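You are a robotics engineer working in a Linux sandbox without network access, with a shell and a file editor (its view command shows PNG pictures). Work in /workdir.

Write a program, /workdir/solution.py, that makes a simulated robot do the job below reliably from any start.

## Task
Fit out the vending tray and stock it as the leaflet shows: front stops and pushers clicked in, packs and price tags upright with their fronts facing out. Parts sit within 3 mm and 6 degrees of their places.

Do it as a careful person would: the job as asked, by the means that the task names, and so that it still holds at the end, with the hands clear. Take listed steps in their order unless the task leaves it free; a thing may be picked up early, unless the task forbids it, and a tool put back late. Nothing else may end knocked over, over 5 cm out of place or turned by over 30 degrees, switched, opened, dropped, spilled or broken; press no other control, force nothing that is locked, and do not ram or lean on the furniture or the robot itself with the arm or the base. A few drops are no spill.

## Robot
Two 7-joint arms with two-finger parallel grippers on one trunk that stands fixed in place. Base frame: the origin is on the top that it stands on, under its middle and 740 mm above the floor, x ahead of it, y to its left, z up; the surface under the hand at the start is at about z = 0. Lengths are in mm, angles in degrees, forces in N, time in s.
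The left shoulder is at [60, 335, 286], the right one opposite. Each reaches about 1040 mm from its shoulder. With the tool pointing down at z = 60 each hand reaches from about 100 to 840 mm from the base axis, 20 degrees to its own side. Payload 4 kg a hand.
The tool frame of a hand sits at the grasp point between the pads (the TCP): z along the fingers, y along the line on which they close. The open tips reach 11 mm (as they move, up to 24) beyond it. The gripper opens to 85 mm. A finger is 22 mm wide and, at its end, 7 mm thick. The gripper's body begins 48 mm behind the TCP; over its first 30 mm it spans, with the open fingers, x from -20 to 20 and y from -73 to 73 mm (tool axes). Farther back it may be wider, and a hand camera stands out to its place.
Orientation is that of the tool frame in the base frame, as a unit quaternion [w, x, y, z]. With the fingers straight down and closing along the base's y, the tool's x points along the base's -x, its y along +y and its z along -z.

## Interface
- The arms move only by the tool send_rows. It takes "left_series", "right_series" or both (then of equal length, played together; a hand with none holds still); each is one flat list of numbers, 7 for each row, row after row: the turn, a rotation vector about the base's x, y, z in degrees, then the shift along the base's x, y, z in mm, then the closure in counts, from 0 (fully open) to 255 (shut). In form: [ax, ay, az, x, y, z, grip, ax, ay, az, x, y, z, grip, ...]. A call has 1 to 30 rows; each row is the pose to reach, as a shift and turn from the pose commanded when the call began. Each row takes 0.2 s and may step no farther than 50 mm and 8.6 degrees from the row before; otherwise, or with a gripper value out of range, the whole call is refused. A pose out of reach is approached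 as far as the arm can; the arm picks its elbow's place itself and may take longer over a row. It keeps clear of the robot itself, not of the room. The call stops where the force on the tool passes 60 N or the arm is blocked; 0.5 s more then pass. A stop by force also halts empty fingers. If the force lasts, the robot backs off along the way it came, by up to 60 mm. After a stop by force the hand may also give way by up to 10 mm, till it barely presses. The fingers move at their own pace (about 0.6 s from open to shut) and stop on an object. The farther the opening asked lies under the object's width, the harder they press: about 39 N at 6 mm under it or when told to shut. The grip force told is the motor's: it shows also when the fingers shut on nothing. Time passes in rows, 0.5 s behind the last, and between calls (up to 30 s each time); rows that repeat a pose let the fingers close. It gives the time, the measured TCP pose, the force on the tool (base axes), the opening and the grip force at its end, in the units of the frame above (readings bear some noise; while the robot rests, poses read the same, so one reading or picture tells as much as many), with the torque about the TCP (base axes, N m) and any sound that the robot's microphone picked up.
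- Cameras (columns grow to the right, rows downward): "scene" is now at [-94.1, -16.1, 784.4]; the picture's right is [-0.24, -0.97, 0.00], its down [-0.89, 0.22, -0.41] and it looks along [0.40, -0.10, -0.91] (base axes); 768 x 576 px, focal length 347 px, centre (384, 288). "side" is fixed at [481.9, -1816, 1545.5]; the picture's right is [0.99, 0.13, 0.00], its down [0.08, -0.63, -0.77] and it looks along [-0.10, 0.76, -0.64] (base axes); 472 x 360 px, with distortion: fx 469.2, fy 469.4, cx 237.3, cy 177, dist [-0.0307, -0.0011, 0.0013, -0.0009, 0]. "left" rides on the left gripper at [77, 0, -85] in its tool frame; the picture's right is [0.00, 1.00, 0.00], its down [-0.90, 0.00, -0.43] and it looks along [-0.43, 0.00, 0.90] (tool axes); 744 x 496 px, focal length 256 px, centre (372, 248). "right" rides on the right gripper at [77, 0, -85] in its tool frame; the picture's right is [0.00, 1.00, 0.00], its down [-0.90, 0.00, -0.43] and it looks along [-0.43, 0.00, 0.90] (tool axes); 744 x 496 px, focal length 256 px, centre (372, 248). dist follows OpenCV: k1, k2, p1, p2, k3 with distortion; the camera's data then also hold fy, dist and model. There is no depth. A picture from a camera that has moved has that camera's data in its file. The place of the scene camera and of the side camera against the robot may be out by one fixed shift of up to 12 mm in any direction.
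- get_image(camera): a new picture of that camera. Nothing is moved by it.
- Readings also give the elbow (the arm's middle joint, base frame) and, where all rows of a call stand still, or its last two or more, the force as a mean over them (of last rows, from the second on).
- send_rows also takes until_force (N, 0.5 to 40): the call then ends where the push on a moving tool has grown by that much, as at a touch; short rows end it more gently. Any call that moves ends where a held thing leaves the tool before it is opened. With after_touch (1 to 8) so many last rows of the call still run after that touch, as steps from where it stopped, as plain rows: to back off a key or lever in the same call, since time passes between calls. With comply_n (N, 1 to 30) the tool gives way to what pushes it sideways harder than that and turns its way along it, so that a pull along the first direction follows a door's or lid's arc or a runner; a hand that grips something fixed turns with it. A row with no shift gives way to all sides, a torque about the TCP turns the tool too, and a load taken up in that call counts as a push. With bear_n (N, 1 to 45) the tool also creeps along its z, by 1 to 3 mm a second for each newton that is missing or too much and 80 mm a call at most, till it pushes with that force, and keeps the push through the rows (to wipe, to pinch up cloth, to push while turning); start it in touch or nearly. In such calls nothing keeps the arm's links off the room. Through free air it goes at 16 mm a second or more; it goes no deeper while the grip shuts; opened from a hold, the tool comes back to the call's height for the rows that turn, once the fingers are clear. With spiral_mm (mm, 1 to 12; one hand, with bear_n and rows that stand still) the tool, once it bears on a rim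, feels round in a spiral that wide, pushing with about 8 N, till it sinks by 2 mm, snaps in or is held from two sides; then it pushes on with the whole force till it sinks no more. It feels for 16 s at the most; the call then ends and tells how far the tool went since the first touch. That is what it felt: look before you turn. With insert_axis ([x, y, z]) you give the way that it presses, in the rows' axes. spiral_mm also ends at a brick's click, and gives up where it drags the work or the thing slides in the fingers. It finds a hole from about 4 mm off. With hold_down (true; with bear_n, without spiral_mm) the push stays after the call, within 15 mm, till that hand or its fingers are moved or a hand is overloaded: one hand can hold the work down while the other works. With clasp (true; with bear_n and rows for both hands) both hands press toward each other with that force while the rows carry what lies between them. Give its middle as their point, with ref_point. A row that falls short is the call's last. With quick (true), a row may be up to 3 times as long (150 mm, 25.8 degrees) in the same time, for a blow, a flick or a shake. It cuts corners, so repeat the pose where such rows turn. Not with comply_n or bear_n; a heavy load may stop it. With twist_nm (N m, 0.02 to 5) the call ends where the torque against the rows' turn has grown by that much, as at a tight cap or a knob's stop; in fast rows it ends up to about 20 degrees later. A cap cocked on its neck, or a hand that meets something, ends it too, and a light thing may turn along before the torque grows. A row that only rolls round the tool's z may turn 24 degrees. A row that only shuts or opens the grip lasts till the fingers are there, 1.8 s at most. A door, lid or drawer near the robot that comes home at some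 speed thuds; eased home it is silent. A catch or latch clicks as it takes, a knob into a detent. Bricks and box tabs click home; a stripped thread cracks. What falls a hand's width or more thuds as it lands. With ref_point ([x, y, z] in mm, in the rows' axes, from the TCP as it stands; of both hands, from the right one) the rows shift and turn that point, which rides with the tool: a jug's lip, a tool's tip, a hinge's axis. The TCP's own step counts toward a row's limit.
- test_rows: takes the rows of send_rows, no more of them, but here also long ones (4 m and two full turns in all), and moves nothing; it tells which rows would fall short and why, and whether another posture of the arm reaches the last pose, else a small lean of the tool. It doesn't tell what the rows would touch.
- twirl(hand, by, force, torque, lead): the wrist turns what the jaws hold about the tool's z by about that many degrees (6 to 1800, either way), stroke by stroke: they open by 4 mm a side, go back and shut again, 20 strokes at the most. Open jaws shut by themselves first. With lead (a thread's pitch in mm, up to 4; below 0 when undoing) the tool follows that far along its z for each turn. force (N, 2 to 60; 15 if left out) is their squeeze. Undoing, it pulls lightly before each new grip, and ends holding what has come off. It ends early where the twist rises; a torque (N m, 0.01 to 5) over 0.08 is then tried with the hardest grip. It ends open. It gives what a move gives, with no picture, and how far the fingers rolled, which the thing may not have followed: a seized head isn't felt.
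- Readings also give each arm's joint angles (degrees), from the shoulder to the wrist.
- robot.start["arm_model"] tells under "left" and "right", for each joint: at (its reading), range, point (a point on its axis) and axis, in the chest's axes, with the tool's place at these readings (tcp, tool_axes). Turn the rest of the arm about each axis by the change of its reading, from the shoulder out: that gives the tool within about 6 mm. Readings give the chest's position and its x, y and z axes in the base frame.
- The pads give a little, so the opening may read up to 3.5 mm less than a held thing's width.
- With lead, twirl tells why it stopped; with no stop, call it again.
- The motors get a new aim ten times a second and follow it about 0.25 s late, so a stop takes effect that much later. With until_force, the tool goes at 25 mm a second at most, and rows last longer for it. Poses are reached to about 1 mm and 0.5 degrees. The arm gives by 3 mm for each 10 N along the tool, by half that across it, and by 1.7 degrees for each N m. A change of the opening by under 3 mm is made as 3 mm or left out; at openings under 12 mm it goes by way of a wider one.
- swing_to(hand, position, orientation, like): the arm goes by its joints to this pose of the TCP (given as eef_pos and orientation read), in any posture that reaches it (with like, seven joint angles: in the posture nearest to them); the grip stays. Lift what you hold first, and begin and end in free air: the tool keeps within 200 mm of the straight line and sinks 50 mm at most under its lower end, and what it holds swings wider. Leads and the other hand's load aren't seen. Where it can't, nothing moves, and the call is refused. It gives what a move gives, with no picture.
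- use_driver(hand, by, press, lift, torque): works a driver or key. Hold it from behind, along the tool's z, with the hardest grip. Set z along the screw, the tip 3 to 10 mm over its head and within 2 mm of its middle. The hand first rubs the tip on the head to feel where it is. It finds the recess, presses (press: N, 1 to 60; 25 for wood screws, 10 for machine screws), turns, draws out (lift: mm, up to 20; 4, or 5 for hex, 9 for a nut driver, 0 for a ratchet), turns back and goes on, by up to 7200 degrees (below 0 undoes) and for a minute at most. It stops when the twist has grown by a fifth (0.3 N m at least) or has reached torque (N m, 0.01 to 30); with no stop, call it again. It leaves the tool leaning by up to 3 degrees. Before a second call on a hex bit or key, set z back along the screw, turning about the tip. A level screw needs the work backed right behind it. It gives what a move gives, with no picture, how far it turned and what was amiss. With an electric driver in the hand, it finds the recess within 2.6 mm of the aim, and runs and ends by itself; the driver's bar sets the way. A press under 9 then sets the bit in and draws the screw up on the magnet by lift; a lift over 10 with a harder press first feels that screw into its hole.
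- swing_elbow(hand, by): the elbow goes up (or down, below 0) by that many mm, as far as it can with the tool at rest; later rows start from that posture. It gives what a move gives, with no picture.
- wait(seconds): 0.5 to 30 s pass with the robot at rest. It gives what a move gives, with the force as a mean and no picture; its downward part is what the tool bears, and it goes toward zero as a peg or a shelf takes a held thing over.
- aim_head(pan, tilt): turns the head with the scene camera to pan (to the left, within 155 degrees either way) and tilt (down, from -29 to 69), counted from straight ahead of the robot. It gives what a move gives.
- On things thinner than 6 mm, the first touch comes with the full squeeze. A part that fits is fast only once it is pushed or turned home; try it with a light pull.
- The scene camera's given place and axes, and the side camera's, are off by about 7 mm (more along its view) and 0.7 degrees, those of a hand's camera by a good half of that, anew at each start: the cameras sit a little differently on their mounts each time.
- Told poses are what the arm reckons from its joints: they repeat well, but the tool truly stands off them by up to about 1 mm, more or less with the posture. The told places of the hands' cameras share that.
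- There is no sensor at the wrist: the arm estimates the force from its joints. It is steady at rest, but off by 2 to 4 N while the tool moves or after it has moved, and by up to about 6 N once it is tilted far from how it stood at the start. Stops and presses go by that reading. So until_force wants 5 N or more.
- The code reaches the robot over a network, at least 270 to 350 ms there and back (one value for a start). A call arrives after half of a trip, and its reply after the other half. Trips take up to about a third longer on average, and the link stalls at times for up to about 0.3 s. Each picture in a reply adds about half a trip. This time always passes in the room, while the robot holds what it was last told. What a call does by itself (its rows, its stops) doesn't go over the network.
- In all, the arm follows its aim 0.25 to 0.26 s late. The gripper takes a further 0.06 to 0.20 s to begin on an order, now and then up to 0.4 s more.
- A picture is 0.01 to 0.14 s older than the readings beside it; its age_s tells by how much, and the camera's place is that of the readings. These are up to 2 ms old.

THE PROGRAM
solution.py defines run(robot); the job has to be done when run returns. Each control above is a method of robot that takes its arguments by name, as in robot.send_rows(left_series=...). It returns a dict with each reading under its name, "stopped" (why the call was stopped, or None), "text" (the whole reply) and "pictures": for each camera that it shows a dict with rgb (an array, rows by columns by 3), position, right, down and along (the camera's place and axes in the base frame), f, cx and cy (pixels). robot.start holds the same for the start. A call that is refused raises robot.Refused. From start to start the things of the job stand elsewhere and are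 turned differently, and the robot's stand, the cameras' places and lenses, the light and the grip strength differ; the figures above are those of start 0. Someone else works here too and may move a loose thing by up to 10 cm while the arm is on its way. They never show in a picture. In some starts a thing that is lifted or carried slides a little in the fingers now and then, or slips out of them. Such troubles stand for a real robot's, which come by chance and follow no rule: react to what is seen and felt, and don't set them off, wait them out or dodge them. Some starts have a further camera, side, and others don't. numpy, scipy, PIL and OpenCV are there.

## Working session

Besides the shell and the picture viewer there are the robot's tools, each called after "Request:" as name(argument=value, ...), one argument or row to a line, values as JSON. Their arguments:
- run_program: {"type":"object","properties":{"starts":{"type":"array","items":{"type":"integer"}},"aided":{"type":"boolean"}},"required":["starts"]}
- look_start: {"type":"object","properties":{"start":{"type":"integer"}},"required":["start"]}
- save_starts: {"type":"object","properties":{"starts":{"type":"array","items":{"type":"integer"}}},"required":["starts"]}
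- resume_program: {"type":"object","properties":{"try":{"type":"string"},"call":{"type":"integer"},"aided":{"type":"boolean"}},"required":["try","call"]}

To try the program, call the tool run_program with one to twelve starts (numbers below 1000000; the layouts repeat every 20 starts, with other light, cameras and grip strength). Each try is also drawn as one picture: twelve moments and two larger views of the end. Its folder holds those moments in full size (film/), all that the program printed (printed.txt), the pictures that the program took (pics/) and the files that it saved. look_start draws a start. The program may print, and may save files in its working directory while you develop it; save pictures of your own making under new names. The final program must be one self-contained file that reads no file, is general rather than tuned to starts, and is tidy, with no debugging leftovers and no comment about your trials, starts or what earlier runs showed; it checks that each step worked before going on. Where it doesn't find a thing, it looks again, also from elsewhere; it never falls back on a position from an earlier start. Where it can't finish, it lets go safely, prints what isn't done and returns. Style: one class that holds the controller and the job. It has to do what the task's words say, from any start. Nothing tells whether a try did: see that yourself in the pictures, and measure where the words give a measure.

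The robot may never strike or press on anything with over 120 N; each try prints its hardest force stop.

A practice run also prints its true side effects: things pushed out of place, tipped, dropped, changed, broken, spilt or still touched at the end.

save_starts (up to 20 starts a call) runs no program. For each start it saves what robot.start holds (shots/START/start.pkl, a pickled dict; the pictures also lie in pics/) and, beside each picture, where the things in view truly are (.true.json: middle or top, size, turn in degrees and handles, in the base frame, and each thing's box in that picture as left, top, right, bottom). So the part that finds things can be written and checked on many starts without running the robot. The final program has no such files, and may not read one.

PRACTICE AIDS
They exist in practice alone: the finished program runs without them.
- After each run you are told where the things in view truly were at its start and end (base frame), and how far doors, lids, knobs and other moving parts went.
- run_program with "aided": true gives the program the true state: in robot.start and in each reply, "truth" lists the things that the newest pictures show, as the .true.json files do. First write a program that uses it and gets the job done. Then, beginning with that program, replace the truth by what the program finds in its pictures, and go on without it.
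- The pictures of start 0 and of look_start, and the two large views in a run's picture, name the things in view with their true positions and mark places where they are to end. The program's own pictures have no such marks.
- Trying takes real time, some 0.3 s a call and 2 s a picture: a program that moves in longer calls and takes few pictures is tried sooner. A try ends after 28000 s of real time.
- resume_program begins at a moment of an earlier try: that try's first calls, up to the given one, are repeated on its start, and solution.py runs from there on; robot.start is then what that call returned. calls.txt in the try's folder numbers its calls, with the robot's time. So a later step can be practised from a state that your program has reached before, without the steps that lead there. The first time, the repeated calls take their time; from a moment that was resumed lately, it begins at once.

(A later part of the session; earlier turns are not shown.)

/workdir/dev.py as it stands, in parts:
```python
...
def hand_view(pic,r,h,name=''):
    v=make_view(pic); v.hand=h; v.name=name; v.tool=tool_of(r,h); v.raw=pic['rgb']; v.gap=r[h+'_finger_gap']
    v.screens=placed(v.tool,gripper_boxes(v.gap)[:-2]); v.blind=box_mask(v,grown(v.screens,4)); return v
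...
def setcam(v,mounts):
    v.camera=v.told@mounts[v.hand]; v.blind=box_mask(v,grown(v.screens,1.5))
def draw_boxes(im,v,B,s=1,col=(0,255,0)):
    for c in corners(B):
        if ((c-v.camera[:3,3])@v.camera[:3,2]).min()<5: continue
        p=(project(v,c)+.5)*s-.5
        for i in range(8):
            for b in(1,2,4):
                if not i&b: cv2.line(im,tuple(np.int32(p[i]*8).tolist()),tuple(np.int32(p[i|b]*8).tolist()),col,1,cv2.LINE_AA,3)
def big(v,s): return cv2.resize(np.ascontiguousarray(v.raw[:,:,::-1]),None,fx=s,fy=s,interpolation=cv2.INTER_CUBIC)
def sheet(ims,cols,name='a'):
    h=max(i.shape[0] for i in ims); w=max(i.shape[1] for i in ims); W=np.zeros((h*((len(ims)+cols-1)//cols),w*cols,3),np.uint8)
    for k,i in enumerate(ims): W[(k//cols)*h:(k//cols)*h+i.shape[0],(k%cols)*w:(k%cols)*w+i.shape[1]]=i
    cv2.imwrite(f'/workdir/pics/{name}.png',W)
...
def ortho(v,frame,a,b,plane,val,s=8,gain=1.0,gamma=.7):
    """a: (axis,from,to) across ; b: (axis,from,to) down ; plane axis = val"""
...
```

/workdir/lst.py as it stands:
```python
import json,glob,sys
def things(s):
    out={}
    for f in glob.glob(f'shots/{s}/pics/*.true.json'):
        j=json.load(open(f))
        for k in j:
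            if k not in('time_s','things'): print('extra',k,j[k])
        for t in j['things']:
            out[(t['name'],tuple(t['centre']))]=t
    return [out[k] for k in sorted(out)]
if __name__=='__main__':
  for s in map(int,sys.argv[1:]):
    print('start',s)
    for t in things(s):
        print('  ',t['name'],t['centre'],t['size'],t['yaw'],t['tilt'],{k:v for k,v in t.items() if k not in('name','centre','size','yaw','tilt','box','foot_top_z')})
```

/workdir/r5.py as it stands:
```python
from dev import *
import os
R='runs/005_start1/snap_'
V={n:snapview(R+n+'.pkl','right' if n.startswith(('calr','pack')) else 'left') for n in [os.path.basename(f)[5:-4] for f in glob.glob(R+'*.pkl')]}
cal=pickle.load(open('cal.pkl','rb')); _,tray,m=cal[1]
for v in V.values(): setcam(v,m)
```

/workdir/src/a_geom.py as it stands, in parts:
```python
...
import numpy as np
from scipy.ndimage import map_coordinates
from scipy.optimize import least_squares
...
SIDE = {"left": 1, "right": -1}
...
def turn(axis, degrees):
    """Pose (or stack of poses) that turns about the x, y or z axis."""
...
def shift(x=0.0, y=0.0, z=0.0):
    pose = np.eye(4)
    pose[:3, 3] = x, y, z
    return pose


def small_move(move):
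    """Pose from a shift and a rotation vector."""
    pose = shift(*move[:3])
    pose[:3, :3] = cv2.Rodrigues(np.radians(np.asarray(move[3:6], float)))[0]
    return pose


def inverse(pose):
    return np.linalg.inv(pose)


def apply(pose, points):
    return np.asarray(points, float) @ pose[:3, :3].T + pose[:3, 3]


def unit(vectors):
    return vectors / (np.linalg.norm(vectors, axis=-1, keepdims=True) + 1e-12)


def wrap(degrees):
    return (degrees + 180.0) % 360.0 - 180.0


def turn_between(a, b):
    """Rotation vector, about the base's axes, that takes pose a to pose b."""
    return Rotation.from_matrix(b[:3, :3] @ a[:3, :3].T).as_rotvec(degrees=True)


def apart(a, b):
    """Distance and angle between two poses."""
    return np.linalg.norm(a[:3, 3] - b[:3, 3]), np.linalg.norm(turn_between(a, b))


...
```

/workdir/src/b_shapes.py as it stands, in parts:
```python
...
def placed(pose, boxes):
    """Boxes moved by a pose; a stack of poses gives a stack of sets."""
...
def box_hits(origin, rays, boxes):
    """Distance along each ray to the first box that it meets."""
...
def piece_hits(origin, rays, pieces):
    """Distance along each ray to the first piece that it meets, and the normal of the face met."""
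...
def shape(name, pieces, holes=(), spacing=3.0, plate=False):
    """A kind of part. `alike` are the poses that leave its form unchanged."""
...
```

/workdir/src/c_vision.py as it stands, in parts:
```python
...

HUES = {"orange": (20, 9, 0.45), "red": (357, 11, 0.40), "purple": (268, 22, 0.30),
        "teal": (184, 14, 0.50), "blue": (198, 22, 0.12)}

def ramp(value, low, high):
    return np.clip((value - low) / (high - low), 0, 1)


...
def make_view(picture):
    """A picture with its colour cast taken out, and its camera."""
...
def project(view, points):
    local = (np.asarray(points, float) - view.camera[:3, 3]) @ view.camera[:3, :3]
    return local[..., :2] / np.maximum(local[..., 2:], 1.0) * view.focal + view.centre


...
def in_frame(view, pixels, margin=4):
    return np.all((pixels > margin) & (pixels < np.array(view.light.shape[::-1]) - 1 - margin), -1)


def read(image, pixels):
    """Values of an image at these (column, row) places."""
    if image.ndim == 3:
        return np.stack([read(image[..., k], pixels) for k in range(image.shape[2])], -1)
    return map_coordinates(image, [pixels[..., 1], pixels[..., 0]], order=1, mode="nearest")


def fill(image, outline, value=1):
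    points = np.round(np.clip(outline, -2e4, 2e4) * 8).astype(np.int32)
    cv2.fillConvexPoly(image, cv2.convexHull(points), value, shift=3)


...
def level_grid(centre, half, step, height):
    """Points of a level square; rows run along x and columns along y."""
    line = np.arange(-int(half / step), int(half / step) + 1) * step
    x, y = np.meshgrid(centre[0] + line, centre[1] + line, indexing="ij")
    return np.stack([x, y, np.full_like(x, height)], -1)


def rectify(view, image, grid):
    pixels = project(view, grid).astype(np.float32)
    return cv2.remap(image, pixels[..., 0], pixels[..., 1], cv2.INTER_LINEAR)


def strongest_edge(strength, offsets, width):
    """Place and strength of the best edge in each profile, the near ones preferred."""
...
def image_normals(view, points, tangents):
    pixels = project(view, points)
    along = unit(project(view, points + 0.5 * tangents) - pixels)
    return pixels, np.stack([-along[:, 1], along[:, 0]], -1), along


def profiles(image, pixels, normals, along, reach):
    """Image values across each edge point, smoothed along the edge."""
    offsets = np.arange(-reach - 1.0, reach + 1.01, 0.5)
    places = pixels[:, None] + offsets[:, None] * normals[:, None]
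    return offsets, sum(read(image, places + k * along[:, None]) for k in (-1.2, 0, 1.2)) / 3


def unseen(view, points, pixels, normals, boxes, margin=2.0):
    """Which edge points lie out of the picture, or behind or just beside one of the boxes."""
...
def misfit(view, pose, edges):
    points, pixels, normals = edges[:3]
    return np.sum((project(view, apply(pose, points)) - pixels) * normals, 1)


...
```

View /workdir/pics/a.png

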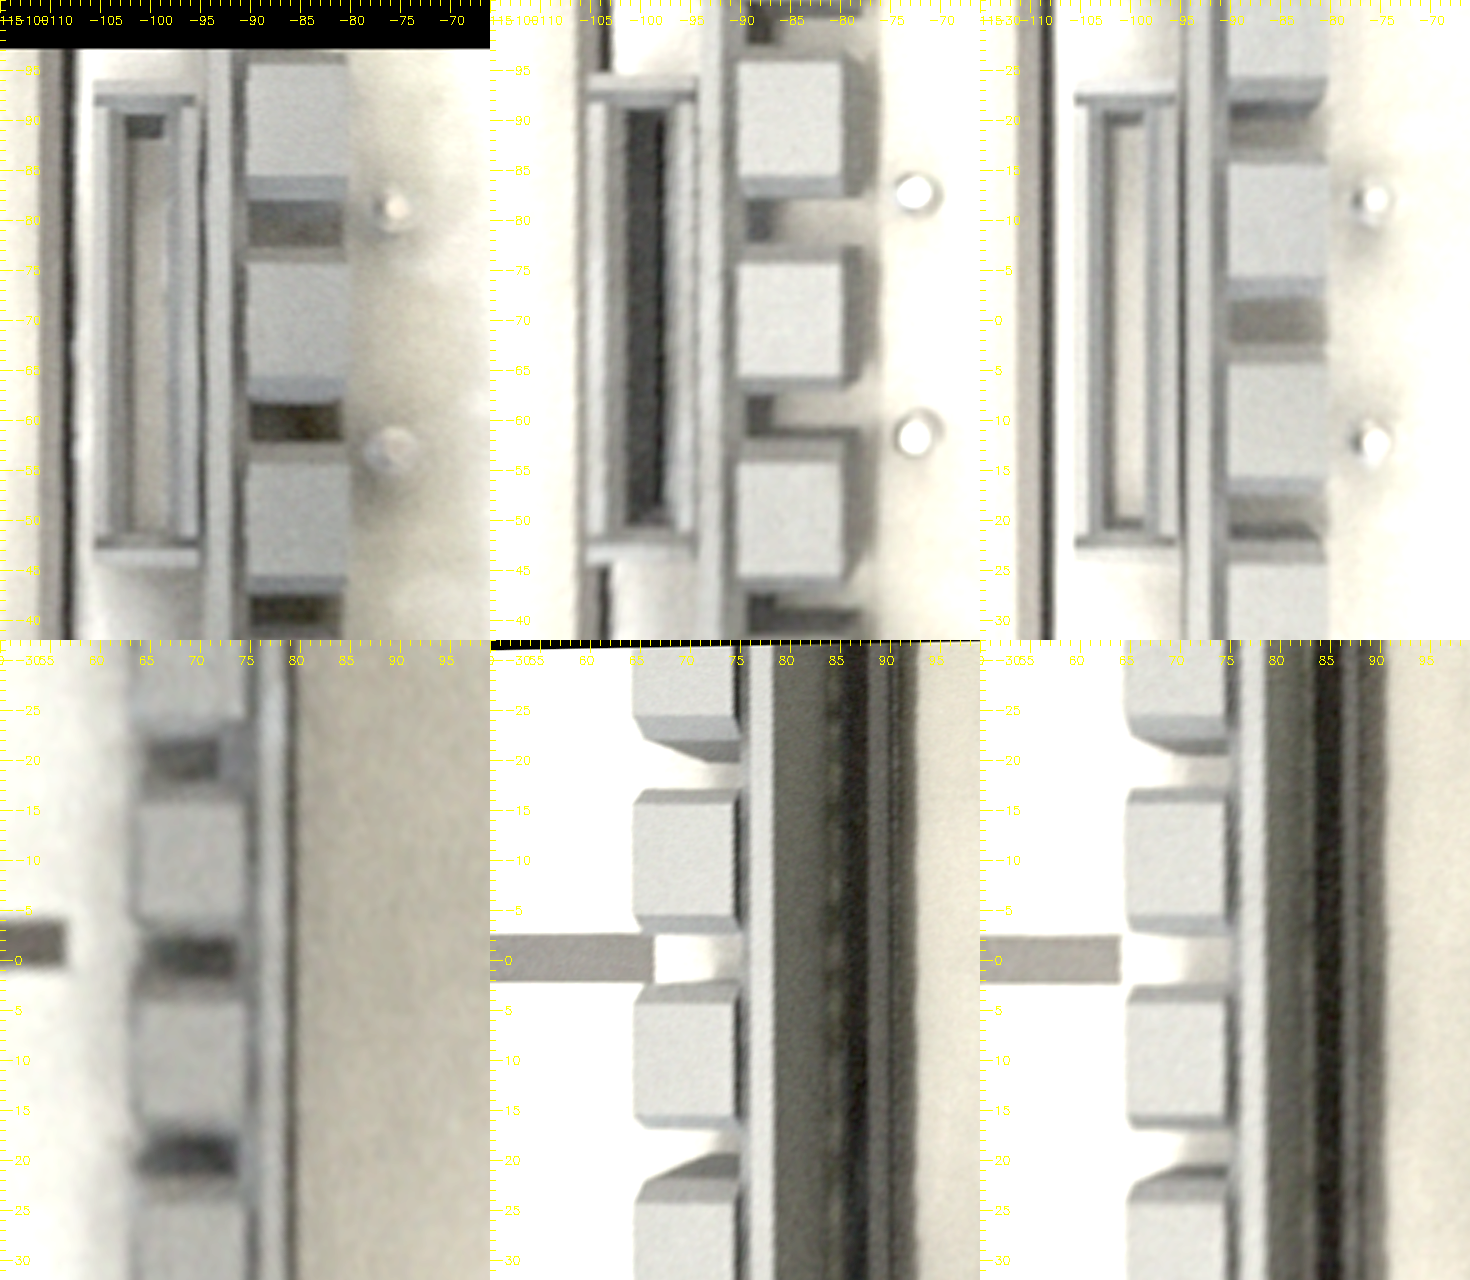

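```bash
cd /workdir
cat > sv.py <<'E'
from dev import *
from lst import things
CAL=pickle.load(open('cal.pkl','rb'))
KIND={'lane divider':(DIVIDER,'white'),'front stop':(STOP,'blue'),'lane pusher':(PUSHER,'orange'),'price tag':(TAG,None),'small battery pack':(SMALL_PACK,'purple'),'data cable pack':(SMALL_PACK,'teal'),'wall charger pack':(LARGE_PACK,'red')}
def load(s):
    f,tray,m=CAL[s]; d=pickle.load(open(f,'rb')); V={}
    for x in d['views']:
        v=hand_view(x['pic'],x['r'],x['hand'],x['hand'][0]+x['name']); setcam(v,m); V[v.name]=v
    tr=[]
    for t in d['start']['truth']:
        sh,col=KIND[t['name']]
        if col is None: col={75:'red',0:'teal',-75:'purple'}[int(round((t['centre'][1]-d['O'][1])/75)*75)]
        tr.append(Record(shape=sh,colour=col,tilt=t['tilt'],centre=np.array(t['centre']),pose=shift(*t['centre'])@turn('z',t['yaw']+90)@shift(*-sh.middle)))
    return d,tray,V,tr
E
cat > v1.py <<'E'
from sv import *
out={}
for s in CAL:
    d,tray,V,tr=load(s); row={}
    for v in V.values():
        if v.name[1]!='s': continue
        hsv=cv2.cvtColor(v.rgb,cv2.COLOR_RGB2HSV)
        for t in tr:
            if t.tilt>2 or t.shape is TAG: continue
            m=np.zeros(v.light.shape,np.uint8)
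            for p in t.shape.pieces: fill(m,project(v,apply(t.pose,p.points)))
            m=(cv2.erode(m,np.ones((5,5)))>0)&~v.blind
            if m.sum()>30 and np.linalg.norm(t.centre[:2]-v.camera[:2,3])<260: row.setdefault(t.colour,[]).append(hsv[m])
        g=level_grid(v.camera[:2,3],120,4,0); row.setdefault('table',[]).append(read(hsv,project(v,g.reshape(-1,3))))
    txt=f'{s:2d}'
    for c in ['blue','teal','orange','red','purple','white','table']:
        if c not in row: txt+=' '*22; continue
        a=np.vstack(row[c])
        if c in('white','table'): txt+=f" {c[:2]} s{np.percentile(a[:,1],50):.2f},{np.percentile(a[:,1],85):.2f} v{np.percentile(a[:,2],15):.2f},{np.percentile(a[:,2],90):.2f}"; continue
        if c!='blue': a=a[a[:,1]>.3]
        h=wrap(a[:,0]-HUES[c][0])+HUES[c][0]
        txt+=f" {c[:2]} h{np.percentile(h,10):.0f}-{np.percentile(h,90):.0f} s{np.percentile(a[:,1],10):.2f}-{np.percentile(a[:,1],90):.2f}"
    print(txt)
E
python3 v1.py
```

```text
10 bl h199-207 s0.25-0.32 te h186-189 s0.50-0.73 or h16-21 s0.49-0.79 re h359-361 s0.56-0.77 pu h264-270 s0.49-0.58 wh s0.04,0.07 v0.65,1.58 ta s0.01,0.04 v0.72,1.18
14 bl h198-209 s0.18-0.30 te h185-191 s0.53-0.73 or h16-20 s0.57-0.82 re h357-360 s0.46-0.74 pu h260-269 s0.49-0.58 wh s0.04,0.08 v0.75,1.62 ta s0.03,0.09 v0.67,1.11
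 2 bl h198-206 s0.17-0.25 te h187-189 s0.54-0.74 or h17-20 s0.67-0.86 re h357-359 s0.49-0.74 pu h264-281 s0.40-0.58 wh s0.04,0.07 v0.65,1.50 ta s0.02,0.04 v0.75,1.17
 3 bl h204-215 s0.09-0.17 te h186-193 s0.50-0.71 or h17-20 s0.58-0.83 re h355-359 s0.55-0.72 pu h264-273 s0.46-0.59 wh s0.04,0.07 v0.77,1.55 ta s0.02,0.05 v0.70,1.14
 0 bl h192-207 s0.16-0.31 te h187-189 s0.50-0.72 or h17-21 s0.59-0.83 re h359-360 s0.53-0.76 pu h264-272 s0.43-0.58 wh s0.03,0.05 v0.75,1.53 ta s0.02,0.05 v0.67,1.37
 1 bl h189-209 s0.18-0.38 te h187-189 s0.52-0.74 or h17-21 s0.60-0.83 re h359-360 s0.53-0.75 pu h263-391 s0.48-0.60 wh s0.03,0.08 v0.69,1.60 ta s0.02,0.05 v0.69,1.18
12 bl h197-211 s0.17-0.30 te h186-189 s0.58-0.72 or h15-21 s0.55-0.85 re h359-361 s0.53-0.75 pu h262-269 s0.46-0.59 wh s0.03,0.05 v0.79,1.67 ta s0.03,0.07 v0.64,1.21
13 bl h193-212 s0.15-0.36 te h186-189 s0.53-0.74 or h16-20 s0.57-0.81 re h358-360 s0.65-0.77 pu h263-275 s0.43-0.58 wh s0.04,0.08 v0.50,1.56 ta s0.02,0.05 v0.70,1.19
15 bl h200-207 s0.20-0.27 te h187-189 s0.52-0.73 or h17-20 s0.55-0.74 re h358-359 s0.56-0.77 pu h264-268 s0.48-0.56 wh s0.03,0.08 v0.65,1.60 ta s0.01,0.04 v0.72,1.18
17 bl h198-211 s0.13-0.28 te h186-188 s0.53-0.68 or h16-21 s0.57-0.80 re h359-360 s0.48-0.75 pu h263-273 s0.43-0.59 wh s0.03,0.05 v0.63,1.58 ta s0.02,0.05 v0.67,1.20
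18 bl h197-207 s0.24-0.28 te h187-189 s0.51-0.74 or h17-21 s0.61-0.90 re h359-360 s0.58-0.73 pu h264-388 s0.45-0.56 wh s0.07,0.17 v0.71,1.70 ta s0.01,0.06 v0.75,1.27
19 bl h169-201 s0.05-0.18 te h186-188 s0.49-0.73 or h16-20 s0.60-0.81 re h358-360 s0.53-0.75 pu h264-266 s0.49-0.57 wh s0.03,0.04 v0.83,1.30 ta s0.01,0.04 v0.75,1.16
 7 bl h191-206 s0.21-0.35 te h187-189 s0.52-0.74 or h17-21 s0.55-0.79 re h357-360 s0.50-0.74 pu h263-271 s0.46-0.57 wh s0.04,0.11 v0.82,1.62 ta s0.01,0.04 v0.75,1.19
 8 bl h198-210 s0.20-0.28 te h187-189 s0.50-0.72 or h16-19 s0.59-0.75 re h359-360 s0.63-0.78 pu h263-268 s0.46-0.58 wh s0.02,0.04 v0.85,1.59 ta s0.01,0.05 v0.71,1.23
```

```bash
cd /workdir && python3 - <<'E'
import re
s=open('src/c_vision.py').read()
s=s.replace('''HUES = {"orange": (20, 9, 0.45), "red": (357, 11, 0.40), "purple": (268, 22, 0.30),
        "teal": (184, 14, 0.50), "blue": (198, 22, 0.12)}''','''HUES = {"orange": (19, 8, 0.40, 2), "red": (358, 9, 0.36, 2), "purple": (267, 20, 0.28, 2),
        "teal": (187, 10, 0.46, 2), "blue": (203, 22, 0.10, 0.47)}  # hue, width, saturation span''')
open('src/c_vision.py','w').write(s)
E
cat > src/d_parts.py <<'E'


# ---------------------------------------------------------------- finding the parts

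NO_BOXES = np.zeros((0, 4, 4))
ON_TOP = np.array([20, 20, 0.3, 0.2, 0.2, 20])
LEANING = np.array([20, 20, 4, 8, 3, 20])


def colour_map(view, colour):
    """How much each pixel has this colour, from 0 to 1; white means brighter than what lies round."""
    if colour not in view.maps:
        hue, saturation, _ = np.moveaxis(cv2.cvtColor(view.rgb, cv2.COLOR_RGB2HSV), -1, 0)
        if colour == "white":
            coarse = np.where(view.blind | (saturation > 0.3), 0.9, np.maximum(view.light, 0.9))[::12, ::12]
            span = int(np.clip(5500 / view.camera[2, 3], 9, 33))
            level = cv2.GaussianBlur(percentile_filter(coarse, 60, span).astype(np.float32), (0, 0), 2)
            value = (ramp(view.light / cv2.resize(level, view.light.shape[::-1]), 1.10, 1.32)
                     * ramp(saturation, 0.32, 0.22))
        else:
            middle, width, least, most = HUES[colour]
            value = (ramp(np.abs(wrap(hue - middle)), 1.3 * width, 0.8 * width)
                     * ramp(saturation, least - 0.05, least + 0.05) * ramp(saturation, most + 0.05, most - 0.05)
                     * ramp(view.light, 0.08, 0.16))
        view.maps[colour] = value.astype(np.float32)
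    return view.maps[colour]


def outlines(part, pose):
    """Convex corner sets that cover the part, and those that show its colour."""
    whole = [apply(pose, piece.points) for piece in part.shape.pieces]
    if part.colour != "white":
        return whole, whole
    return whole, [apply(pose, face) for piece in part.shape.pieces
                   for face, plane in zip(piece.faces, piece.planes) if plane[:3] @ pose[2, :3] > 0.6]


def painted(size, outlines_2d):
    image = np.zeros(size, np.uint8)
    for outline in outlines_2d:
        fill(image, outline)
    return image


def part_mask(view, part):
    return painted(view.light.shape, [project(view, p) for p in outlines(part, part.pose)[0]])


def part_boxes(parts):
    return np.concatenate([NO_BOXES] + [placed(part.pose, part.shape.boxes) for part in parts])


def part_edges(view, part, pose, reach, boxes):
    """The part's edges that this view should show: points, pixels found, normals and weights."""
    local, pieces = part.shape.edges[:, :3], part.shape.pieces
    origin = apply(inverse(pose), view.camera[:3, 3])
    depth = np.linalg.norm(local - origin, axis=1)
    points = apply(pose, local)
    pixels, normals, along = image_normals(view, points, part.shape.edges[:, 3:] @ pose[:3, :3].T)
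    beside = normals @ view.camera[:3, :2].T @ pose[:3, :3] * (0.7 * depth / view.focal)[:, None]
    (far_a, face_a), (far_b, face_b) = (
        piece_hits(origin, unit(local + side * beside - origin), pieces) for side in (-1, 1))
    if part.colour == "white":
        outward = 1.0 * (face_a @ pose[2, :3] > 0.6) - (face_b @ pose[2, :3] > 0.6)
        wanted = (face_a @ pose[2, :3] > 0.6) | (face_b @ pose[2, :3] > 0.6)
    else:
        outward, wanted = 1.0 * np.isfinite(far_a) - np.isfinite(far_b), True
    keep = (wanted & (piece_hits(origin, unit(local - origin), pieces)[0] > depth - 0.7)
            & ~unseen(view, points, pixels, normals, np.concatenate([view.screens, boxes])))
    normals = normals * np.where(outward < 0, -1, 1)[:, None]
    local, pixels, normals, along, border = local[keep], pixels[keep], normals[keep], along[keep], outward[keep] != 0
    offsets, rgb = profiles(view.rgb, pixels, normals, along, reach + 2)
    slope = np.gradient(np.sqrt(rgb), axis=1)
    light = slope.mean(2)
    if part.colour == "white":
        strength = np.where(border[:, None], -light, 0.7 * np.abs(light))
    else:
        share = profiles(colour_map(view, part.colour), pixels, normals, along, reach + 2)[1]
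        inner, outer = np.roll(share, 3, 1), np.roll(share, -3, 1)
        strength = np.where(
            border[:, None],
            np.hypot(light, 2 * np.linalg.norm(slope - light[..., None], axis=2)) * ramp(inner - outer, 0, 0.4),
            np.abs(light) * ramp(np.maximum(inner, outer), 0.2, 0.6))
    offset, strength = strongest_edge(strength[:, 4:-4], offsets[4:-4], reach)
    return local, pixels + offset[:, None] * normals, normals, ramp(strength, 0.005, 0.016), border


def fit_part(views, part, pose, spread, frame=None, boxes=NO_BOXES, reaches=(4, 2.5, 1.5)):
    """Fits the part's edges. spread says how far each of six moves may go, in the axes of frame."""
    if frame is None:
        frame = shift(*pose[:2, 3]) @ turn("z", heading(pose, part.shape))
    rest = inverse(frame) @ pose
    move, found = np.zeros(6), []

    def errors(m):
        trial = frame @ small_move(m) @ rest
        return np.concatenate([misfit(view, trial, edges) * edges[3] * np.where(edges[4], 1.0, 0.6)
                               for view, edges in found])

    for reach in reaches:
        found = [(view, part_edges(view, part, frame @ small_move(move) @ rest, reach, boxes))
                 for view in views]
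        for _ in range(3):
            error = errors(move)
            slopes = np.stack([errors(move + step) - error for step in 0.01 * np.eye(6)], 1) / 0.01
            weighed = slopes.T / (1 + (error / (0.3 * reach)) ** 2)
            move -= np.linalg.solve(weighed @ slopes + np.diag(4 / spread ** 2),
                                    weighed @ error + 4 * move / spread ** 2)
    pose = frame @ small_move(move) @ rest
    met = np.concatenate([edges[3] * np.exp(-0.5 * (misfit(view, pose, edges) / 0.8) ** 2)
                          for view, edges in found])
    return pose, met.sum() / (len(met) + 4)


def heading(pose, shape):
    """Direction of the longest side that does not stand up."""
    axis = pose[:2, np.argmax(shape.size * np.linalg.norm(pose[:2, :3], axis=0))]
    return np.degrees(np.arctan2(axis[1], axis[0]))


def support(view, part, pose, others, boxes=NO_BOXES):
    """How well the colour fills the part's outline and ends there, and the share of it in view."""
    whole, lit = ([project(view, p) for p in sets] for sets in outlines(part, pose))
    low = np.floor(np.vstack(whole).min(0)).astype(int) - 7
    size = np.ceil(np.vstack(whole).max(0)).astype(int) + 8 - low
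    if size.max() > 1200 or not lit:
        return 0.0, 0.0
    body, inner = (painted(size[::-1], [p - low for p in sets]) for sets in (whole, lit))
    rim = (cv2.dilate(body, np.ones((11, 11), np.uint8)) > 0) & (cv2.dilate(body, np.ones((3, 3), np.uint8)) == 0)
    rows, columns = np.nonzero(rim | (inner > 0))
    pixels = np.c_[columns, rows] + low
    seen = in_frame(view, pixels, 0)
    pixels = np.where(seen[:, None], pixels, 0)
    seen &= ~view.blind[pixels[:, 1], pixels[:, 0]]
    origin = view.camera[:3, 3]
    rays = unit(np.c_[(pixels - view.centre) / view.focal, np.ones(len(pixels))] @ view.camera[:3, :3].T)
    near = np.linalg.norm(apply(pose, part.shape.middle) - origin)
    depth = piece_hits(apply(inverse(pose), origin), rays @ pose[:3, :3], part.shape.pieces)[0]
    seen &= box_hits(origin, rays, boxes) > np.minimum(depth, near + 0.5 * part.shape.size.max()) - 3
    within = inner[rows, columns] > 0
    for other in others:
        met = piece_hits(apply(inverse(other.pose), origin), rays @ other.pose[:3, :3], other.shape.pieces)[0]
        seen &= ~(met < np.where(within | (other.colour != part.colour), np.minimum(depth, near + 100), np.inf))
    values = colour_map(view, part.colour)[pixels[:, 1], pixels[:, 0]]
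    if (seen & within).sum() < 12:
        return 0.0, 0.0
    spill = values[seen & ~within].sum() / max(1, (seen & ~within).sum())
    return values[seen & within].mean() - spill, (seen & within).sum() / within.sum()


def guesses(view, part, image, seed):
    """Resting poses, best first, whose outlines match the colour round a place on the table."""
    shape, step, found = part.shape, 1.5 if part.shape.size.min() < 20 else 2.5, []
    eye, long = view.camera[:3, 3], part.shape.size.max()
    turns = np.arange(0.0, 180.0 if len(shape.alike) > 1 else 360.0, 3 if long > 150 else 12)
    for rest in shape.rests:
        height = apply(rest, shape.middle)[2] * (2 if part.colour == "white" else 1)
        place = eye[:2] + (seed - eye[:2]) * (eye[2] - height) / eye[2]
        trials = shift(*place) @ turn("z", turns) @ rest
        shadows = [[[(eye[:2] + (p[:, :2] - eye[:2]) * eye[2] / (eye[2] - p[:, 2:]) - seed)[:, ::-1] / step
                     for p in sets] for sets in outlines(part, pose)] for pose in trials]
        half = int(max(np.abs(np.vstack(whole)).max() for whole, _ in shadows)) + 5
        slack = int((0.35 * long + 6) / step)
        patch = rectify(view, image, level_grid(seed, (half + slack + 0.5) * step, step, 0))
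        for pose, sets in zip(trials, shadows):
            body, inner = (painted((2 * half + 1,) * 2, [p + half for p in s]) for s in sets)
            rim = cv2.dilate(body, np.ones((7, 7), np.uint8)) - body
            pattern = (inner / inner.sum() - 0.7 * rim / rim.sum()).astype(np.float32)
            _, score, _, (column, row) = cv2.minMaxLoc(cv2.matchTemplate(patch, pattern, cv2.TM_CCORR))
            offset = (np.array([row, column]) - slack) * step * (eye[2] - height) / eye[2]
            found.append((score, shift(*offset) @ pose))
    best = []
    for score, pose in sorted(found, key=lambda entry: -entry[0]):
        if score > 0.25 and len(best) < 6 and all(difference(shape, pose, other)[1] > 30 for other in best):
            best.append(pose)
    return best


def difference(shape, a, b):
    """Distance and angle between two poses of a shape, whatever its symmetry."""
    middle = shift(*shape.middle)
    return min((apart(a @ middle, b @ flip @ middle) for flip in shape.alike), key=lambda d: d[1])
E
sed -i 's/from scipy.ndimage import map_coordinates/from scipy.ndimage import map_coordinates, percentile_filter/' src/a_geom.py
cat >> dev.py <<'E'
def draw_part(im,v,part,pose,s,col=(0,255,0)):
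    o=apply(inverse(pose),v.camera[:3,3]); L=part.shape.edges; d=np.linalg.norm(L[:,:3]-o,axis=1)
    L=L[piece_hits(o,unit(L[:,:3]-o),part.shape.pieces)[0]>d-.7]
    for p in (project(v,apply(pose,L[:,:3]))+.5)*s-.5:
        if np.abs(p).max()<1e4: cv2.circle(im,tuple(np.int32(p*8).tolist()),8,col,-1,cv2.LINE_AA,3)
def crop(im,v,pt,s,w,h=None):
    c=np.int32((project(v,pt)+.5)*s); h=h or w; im=cv2.copyMakeBorder(im,h,h,w,w,0); c=np.clip(c,0,[im.shape[1]-2*w,im.shape[0]-2*h]); return im[c[1]+h//2:c[1]+h//2+h,c[0]+w//2:c[0]+w//2+w]
E
cat > v1.py <<'E'
from r5 import *
ims=[]
for n,sh,col,T in [('stop_hov',STOP,'blue',shift(282,230)@turn('z',-11)),('push_hov',PUSHER,'orange',shift(372,377)@turn('z',26)),('push_hov',STOP,'blue',None),('stop_done',STOP,'blue',tray@shift(-71.7,70,12)),('push_done',PUSHER,'orange',tray@shift(5.7,70,12)),('stop_held',STOP,'blue',shift(282,230,110)@turn('z',-11)),('push_held',PUSHER,'orange',shift(372,377,92)@turn('z',26))]:
    if T is None: continue
    v=V[n]; part=Record(shape=sh,colour=col); t=time.time()
    P,q=fit_part([v],part,T,np.array([5,5,1,.3,.3,5]),reaches=(6,4,2.5,1.5))
    print(n,q,(inverse(T)@P)[:3,3],turn_between(T,P),support(v,part,P,[]),time.time()-t)
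    s=4; im=big(v,s); im=np.uint8(255*(im/255.)**.7); draw_part(im,v,part,P,s); draw_boxes(im,v,v.screens[:4],s,(255,0,255)); ims.append(crop(im,v,apply(P,sh.middle),s,500,600))
sheet(ims,3)
E
python3 v1.py
```

```text
stop_hov 0.7802162555454261 [ 0.07 -0.03  0.08] [0.01 0.04 0.03] (np.float64(0.9484127361701565), np.float64(0.9361702127659575)) 0.03786897659301758
push_hov 0.6980518170785711 [-0.39  0.38 -0.3 ] [ 0.04 -0.03 -0.2 ] (np.float64(0.8671905398368835), np.float64(0.9358623386781384)) 0.03774881362915039
stop_done 0.6441233474547144 [-0.5   0.18  0.13] [0.01 0.04 1.09] (np.float64(0.8805188951284989), np.float64(0.9579124579124579)) 0.03306913375854492
push_done 0.12057630146142369 [0.72 0.18 0.  ] [-0.   -0.   -0.64] (np.float64(0.2811921873400288), np.float64(0.9080029917726253)) 0.035332441329956055
stop_held 0.7944074676068048 [-0.91 -0.33 -0.08] [-0.    0.   -0.87] (np.float64(0.9609553220335708), np.float64(0.38058252427184464)) 0.030879735946655273
push_held 0.21145623338214045 [ 1.45 -1.13 -0.  ] [-0.   -0.   -1.29] (np.float64(0.2236122898489451), np.float64(0.617277621122789)) 0.03560209274291992
```

View /workdir/pics/a.png

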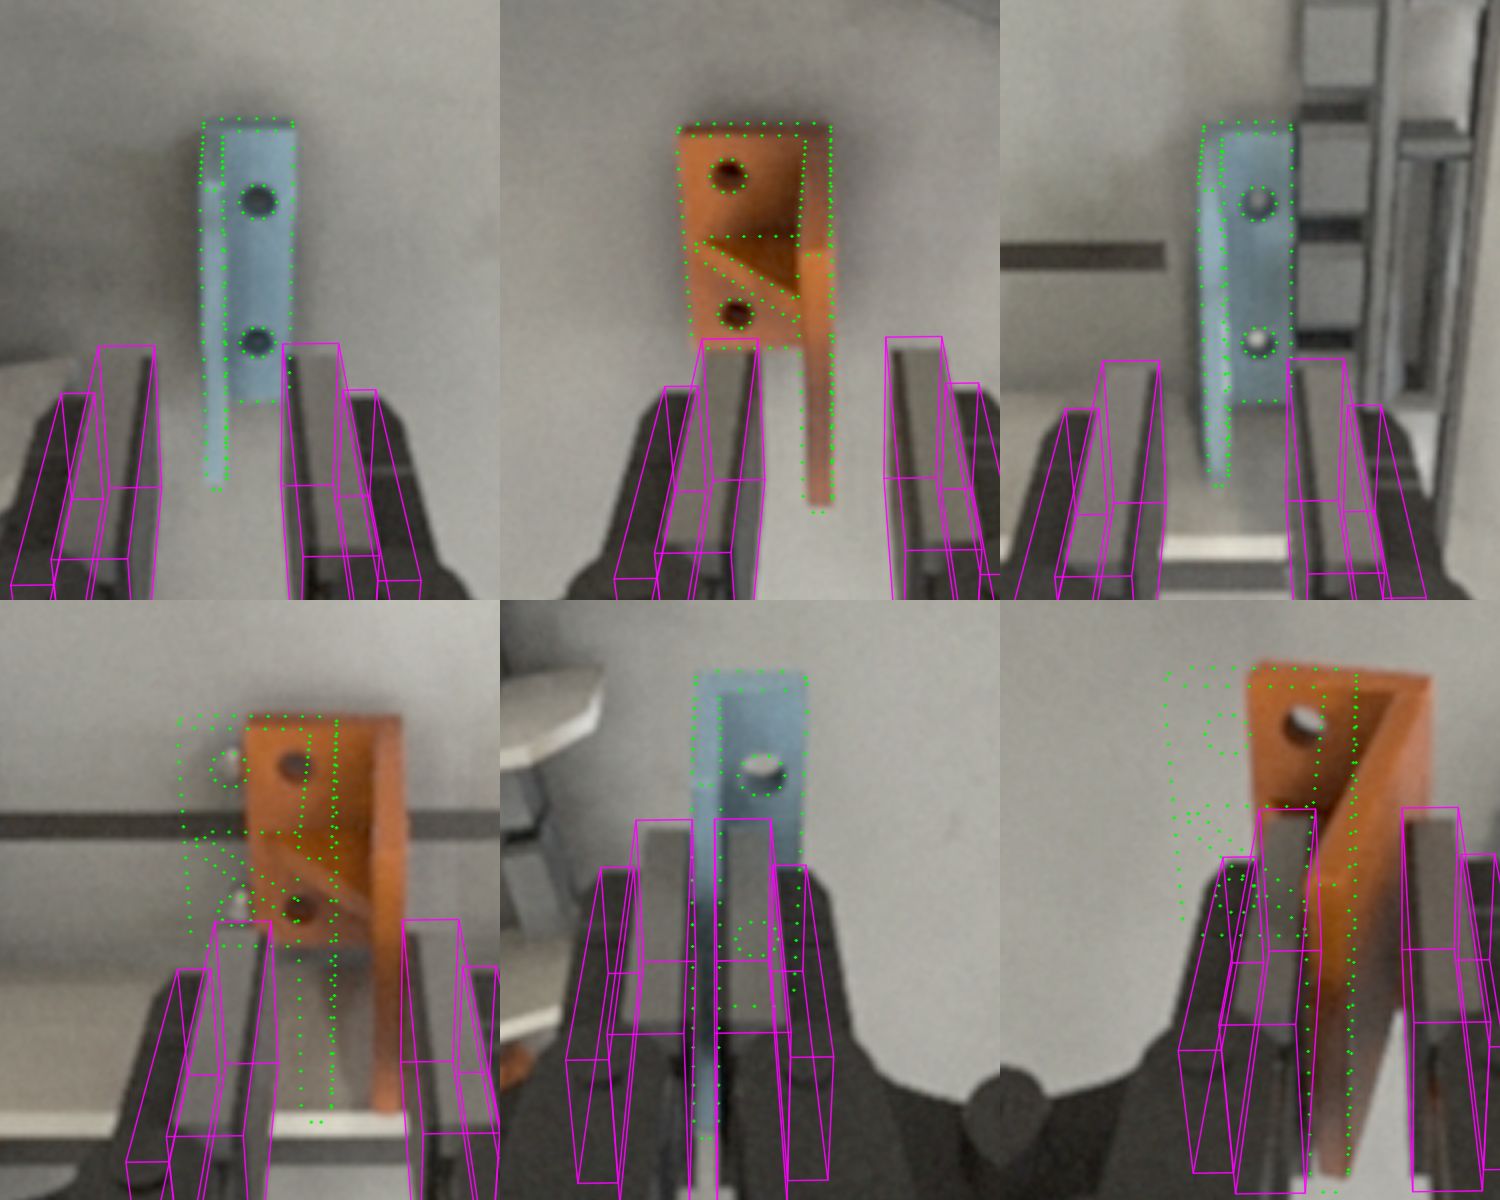

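```bash
cd /workdir && cat > v1.py <<'E'
from sv import *
best={}
for s in CAL:
    d,tray,V,tr=load(s)
    for t in tr:
        if t.shape not in (TAG,SMALL_PACK,LARGE_PACK): continue
        for face in (0,180,90):
            P=t.pose@turn('z',face); hx,hy=t.shape.size[:2]/2 if face!=90 else t.shape.size[1::-1]/2
            for v in V.values():
                y,z=np.meshgrid(np.arange(hy,-hy,-.4),np.arange(t.shape.size[2],0,-.4)); G=apply(P,np.stack([-hx+0*y,y,z],-1)); px=project(v,G)
                if not in_frame(v,px).all() or read(v.blind*1.,px).max()>0: continue
                w=v.camera[:3,3]-G.mean((0,1)); c=-P[:3,0]@unit(w)
                if c<=0.1: continue
                o=[u for u in tr if u is not t]
                if (box_hits(v.camera[:3,3],unit(G[::20,::20].reshape(-1,3)-v.camera[:3,3]),part_boxes(o))<np.linalg.norm(w)-20).any(): continue
                q=abs(cv2.contourArea(px[[0,0,-1,-1],[0,-1,-1,0]].astype(np.float32)))*c; k=(t.shape.name,t.colour,face)
                if q>best.get(k,(0,))[0]: best[k]=(q,np.uint8(np.clip(rectify(v,v.rgb,G)[:,:,::-1]*200,0,255)),s,v.name)
for k in sorted(best): print(k,int(best[k][0]),best[k][2:])
sheet([best[k][1] for k in sorted(best)],9)
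E
python3 v1.py
```

```text
('large pack', 'red', 0) 2628 (15, 'rs1')
('large pack', 'red', 90) 194 (1, 'rs0')
('large pack', 'red', 180) 1934 (1, 'rs1')
('price tag', 'purple', 0) 2392 (7, 'lc1')
('price tag', 'red', 0) 2224 (14, 'rc1')
('price tag', 'red', 90) 35 (10, 'lc1')
('price tag', 'teal', 0) 1445 (14, 'lc1')
('price tag', 'teal', 90) 3 (12, 'lc1')
('small pack', 'purple', 0) 1181 (12, 'rc0')
('small pack', 'purple', 90) 2452 (1, 'rc0')
('small pack', 'purple', 180) 4833 (10, 'rc1')
('small pack', 'teal', 0) 4562 (15, 'rc2')
('small pack', 'teal', 90) 2033 (2, 'rc0')
('small pack', 'teal', 180) 4262 (19, 'rc2')
```

View /workdir/pics/a.png

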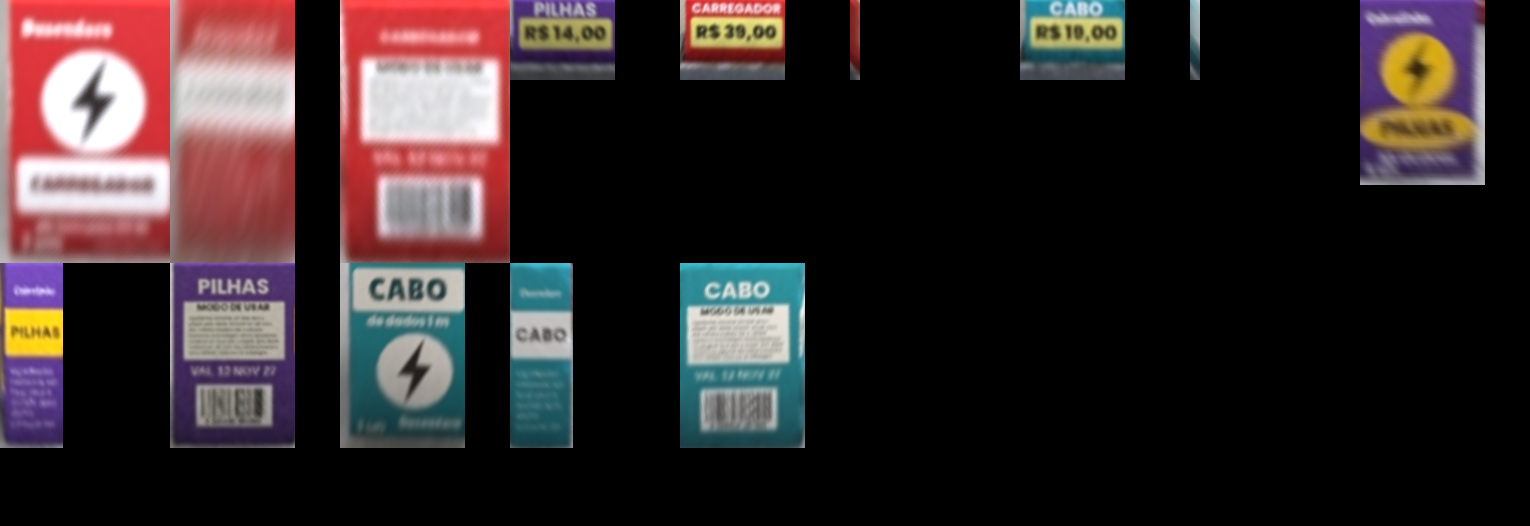

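```bash
cd /workdir && cat > v1.py <<'E'
from r5 import *
import sv
d,tray1,S,tr=sv.load(1)
F=shift(398,260); H=shift(463,0)
ims=[]
for v,z in [(V['div_hov'],18),(S['ls0'],18),(S['ls1'],18)]:
    print(v.name,(inverse(F)@v.camera)[:3,3]); ims.append(ortho(v,F,(0,-100,100),(1,-90,90),2,z,2.5,1.3))
for v,z in [(V['tag_hov'],14),(V['tag_held'],14),(S['lc2'],14)]:
    print(v.name,(inverse(H)@v.camera)[:3,3]); ims.append(ortho(v,H,(0,-50,50),(1,-5,130),2,z,5,1.3))
sheet(ims,3)
E
python3 v1.py
```

```text
div_hov [-76.69  19.06 170.73]
ls0 [ 44.65 -29.91 381.23]
ls1 [-171.07  -29.29  381.22]
tag_hov [ -0.06  -1.8  148.43]
tag_held [ -0.23  -1.69 115.56]
lc2 [-79.91  27.41 231.51]
```

View /workdir/pics/a.png

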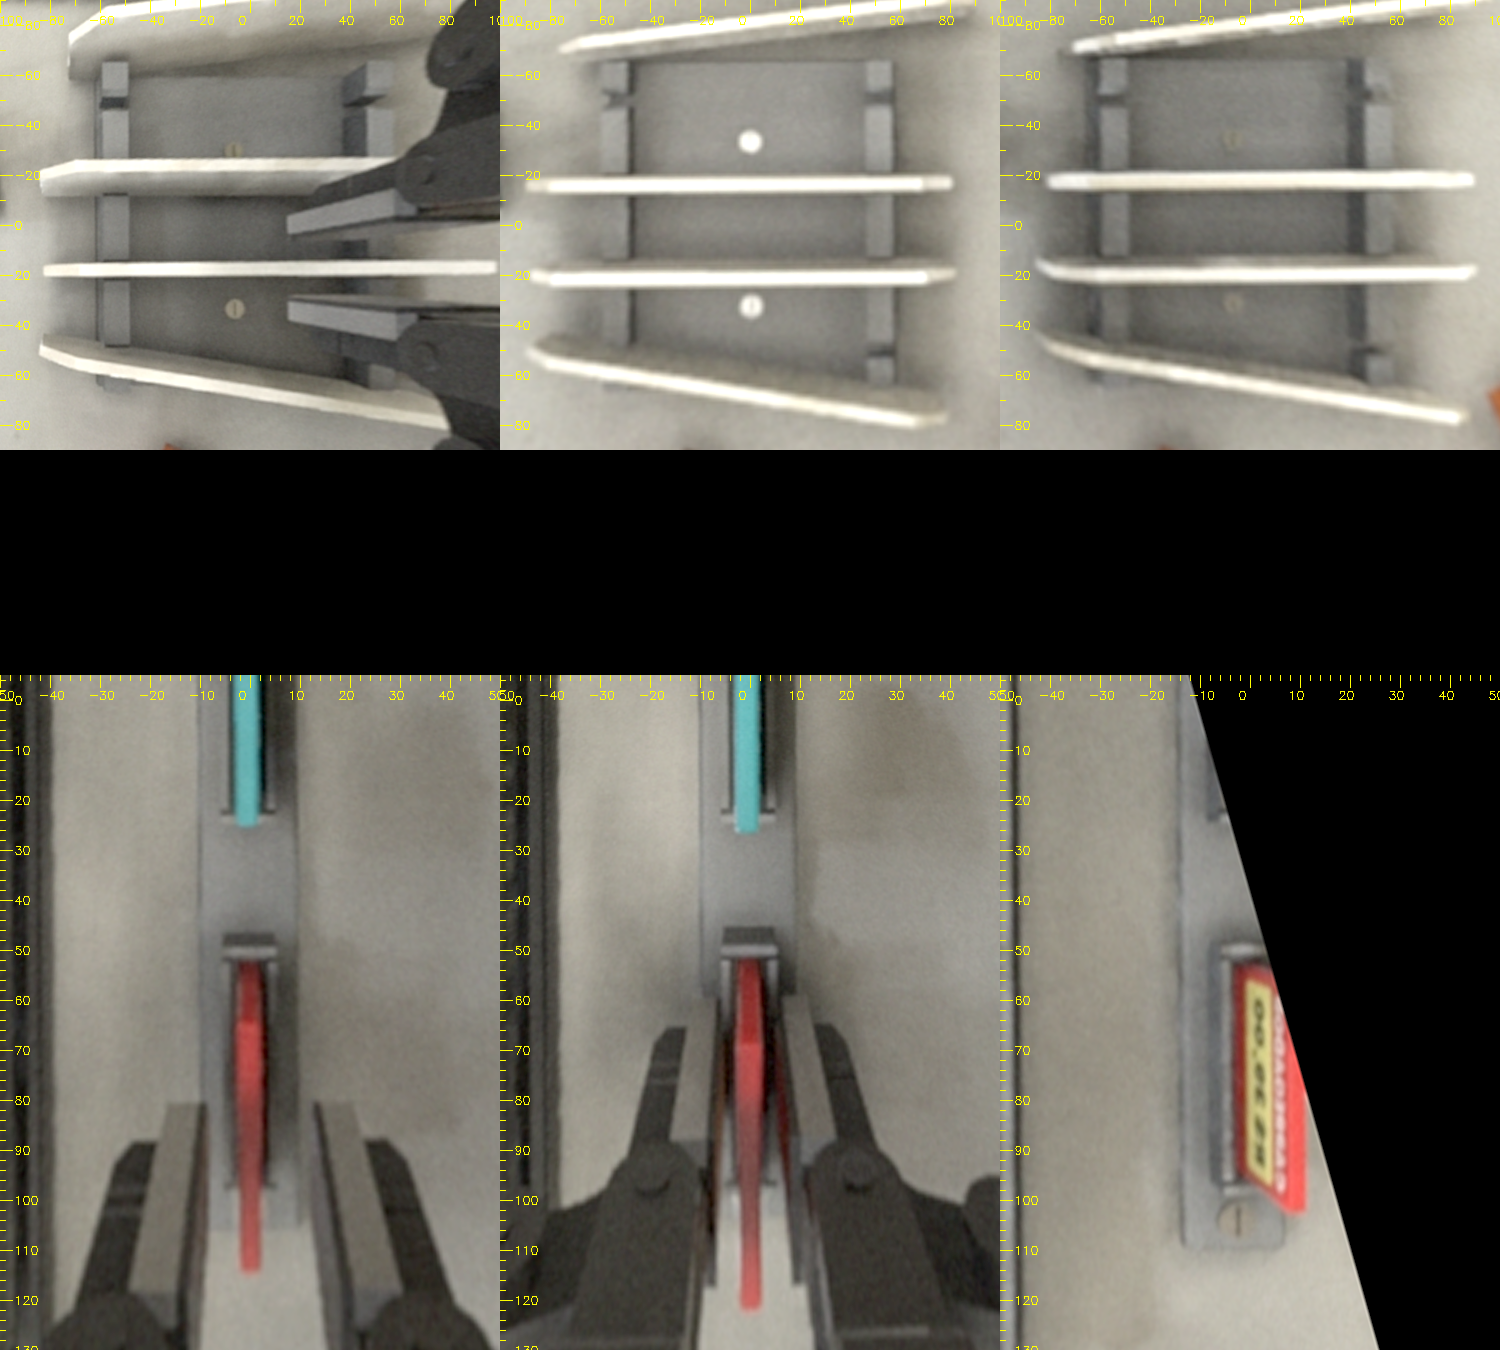

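```bash
cd /workdir && cat > v1.py <<'E'
from sv import *
from scipy.optimize import minimize
print({s:[(int(t['centre'][2]-20)) for t in things(s) if t['name']=='lane divider' and t['tilt']<3] for s in range(20)})
ims=[]
for s in (1,13):
    d,tray,V,tr=load(s); O=shift(*tray[:2,3])
    vs=[V[k] for k in('ls0','rs0','ls1','rs1')]+[hand_view(d['start']['pictures'][h],d['start'],h) for h in SIDE]
    for v in vs[4:]: setcam(v,CAL[s][2])
    u,w=np.meshgrid(np.arange(160,-160,-3.),np.arange(160,20,-3.)); G=np.stack([0*u,u,w],-1)
    def F(x): return O@shift(x[0])@turn('z',x[1])@turn('y',x[2])
    def cost(x,b):
        A=[];M=[]
        for v in vs:
            px=project(v,apply(F(x),G)); a=read(v.bl,px); m=in_frame(v,px)&(read(v.blind*1.,px)==0); A.append(a);M.append(m)
        c=0;n=0
        for i,j in itertools.combinations(range(len(vs)),2):
            m=M[i]&M[j]
            if m.sum()>300: c+=np.corrcoef(A[i][m],A[j][m])[0,1]*m.sum(); n+=m.sum()
        return -c/n
    for v in vs: v.bl=cv2.GaussianBlur(v.light,(0,0),2)
    x=min(([a,b,c] for a in range(160,240,10) for b in (-8,-4,0,4,8) for c in (15,25)),key=lambda x:cost(x,0))
    r=minimize(cost,x,args=(0,),method='Nelder-Mead'); print(s,r.x,r.fun)
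    sv=make_view(d['start']['pictures']['scene']); sv.raw=d['start']['pictures']['scene']['rgb']
    for v in (sv,V['ls0'],V['rs0']): ims.append(ortho(v,F(r.x),(1,280,-280),(2,380,-40),0,0,.9))
sheet(ims,3)
E
python3 v1.py
```

```text
{0: [4, 4], 1: [4, 4, 4, 0], 2: [4, 4, 4], 3: [0, 0, 4, 4], 4: [4, 4, 4, 0], 5: [0, 4, 4, 0], 6: [4, 4, 4, 0], 7: [4, 4, 4], 8: [4, 4, 4], 9: [0, 4, 4, 0], 10: [4, 4, 4, 4], 11: [4, 4, 4, 0], 12: [4, 4, 0, 0], 13: [4, 0, 0, 4], 14: [0, 4, 4, 4], 15: [4, 4, 0, 0], 16: [0, 4, 4, 4], 17: [4, 4, 0], 18: [0, 4, 4], 19: [0, 4, 4]}
1 [205.3   -5.79  29.78] -0.9788041709003324
13 [219.73  -2.8   28.15] -0.8944543042219777
```

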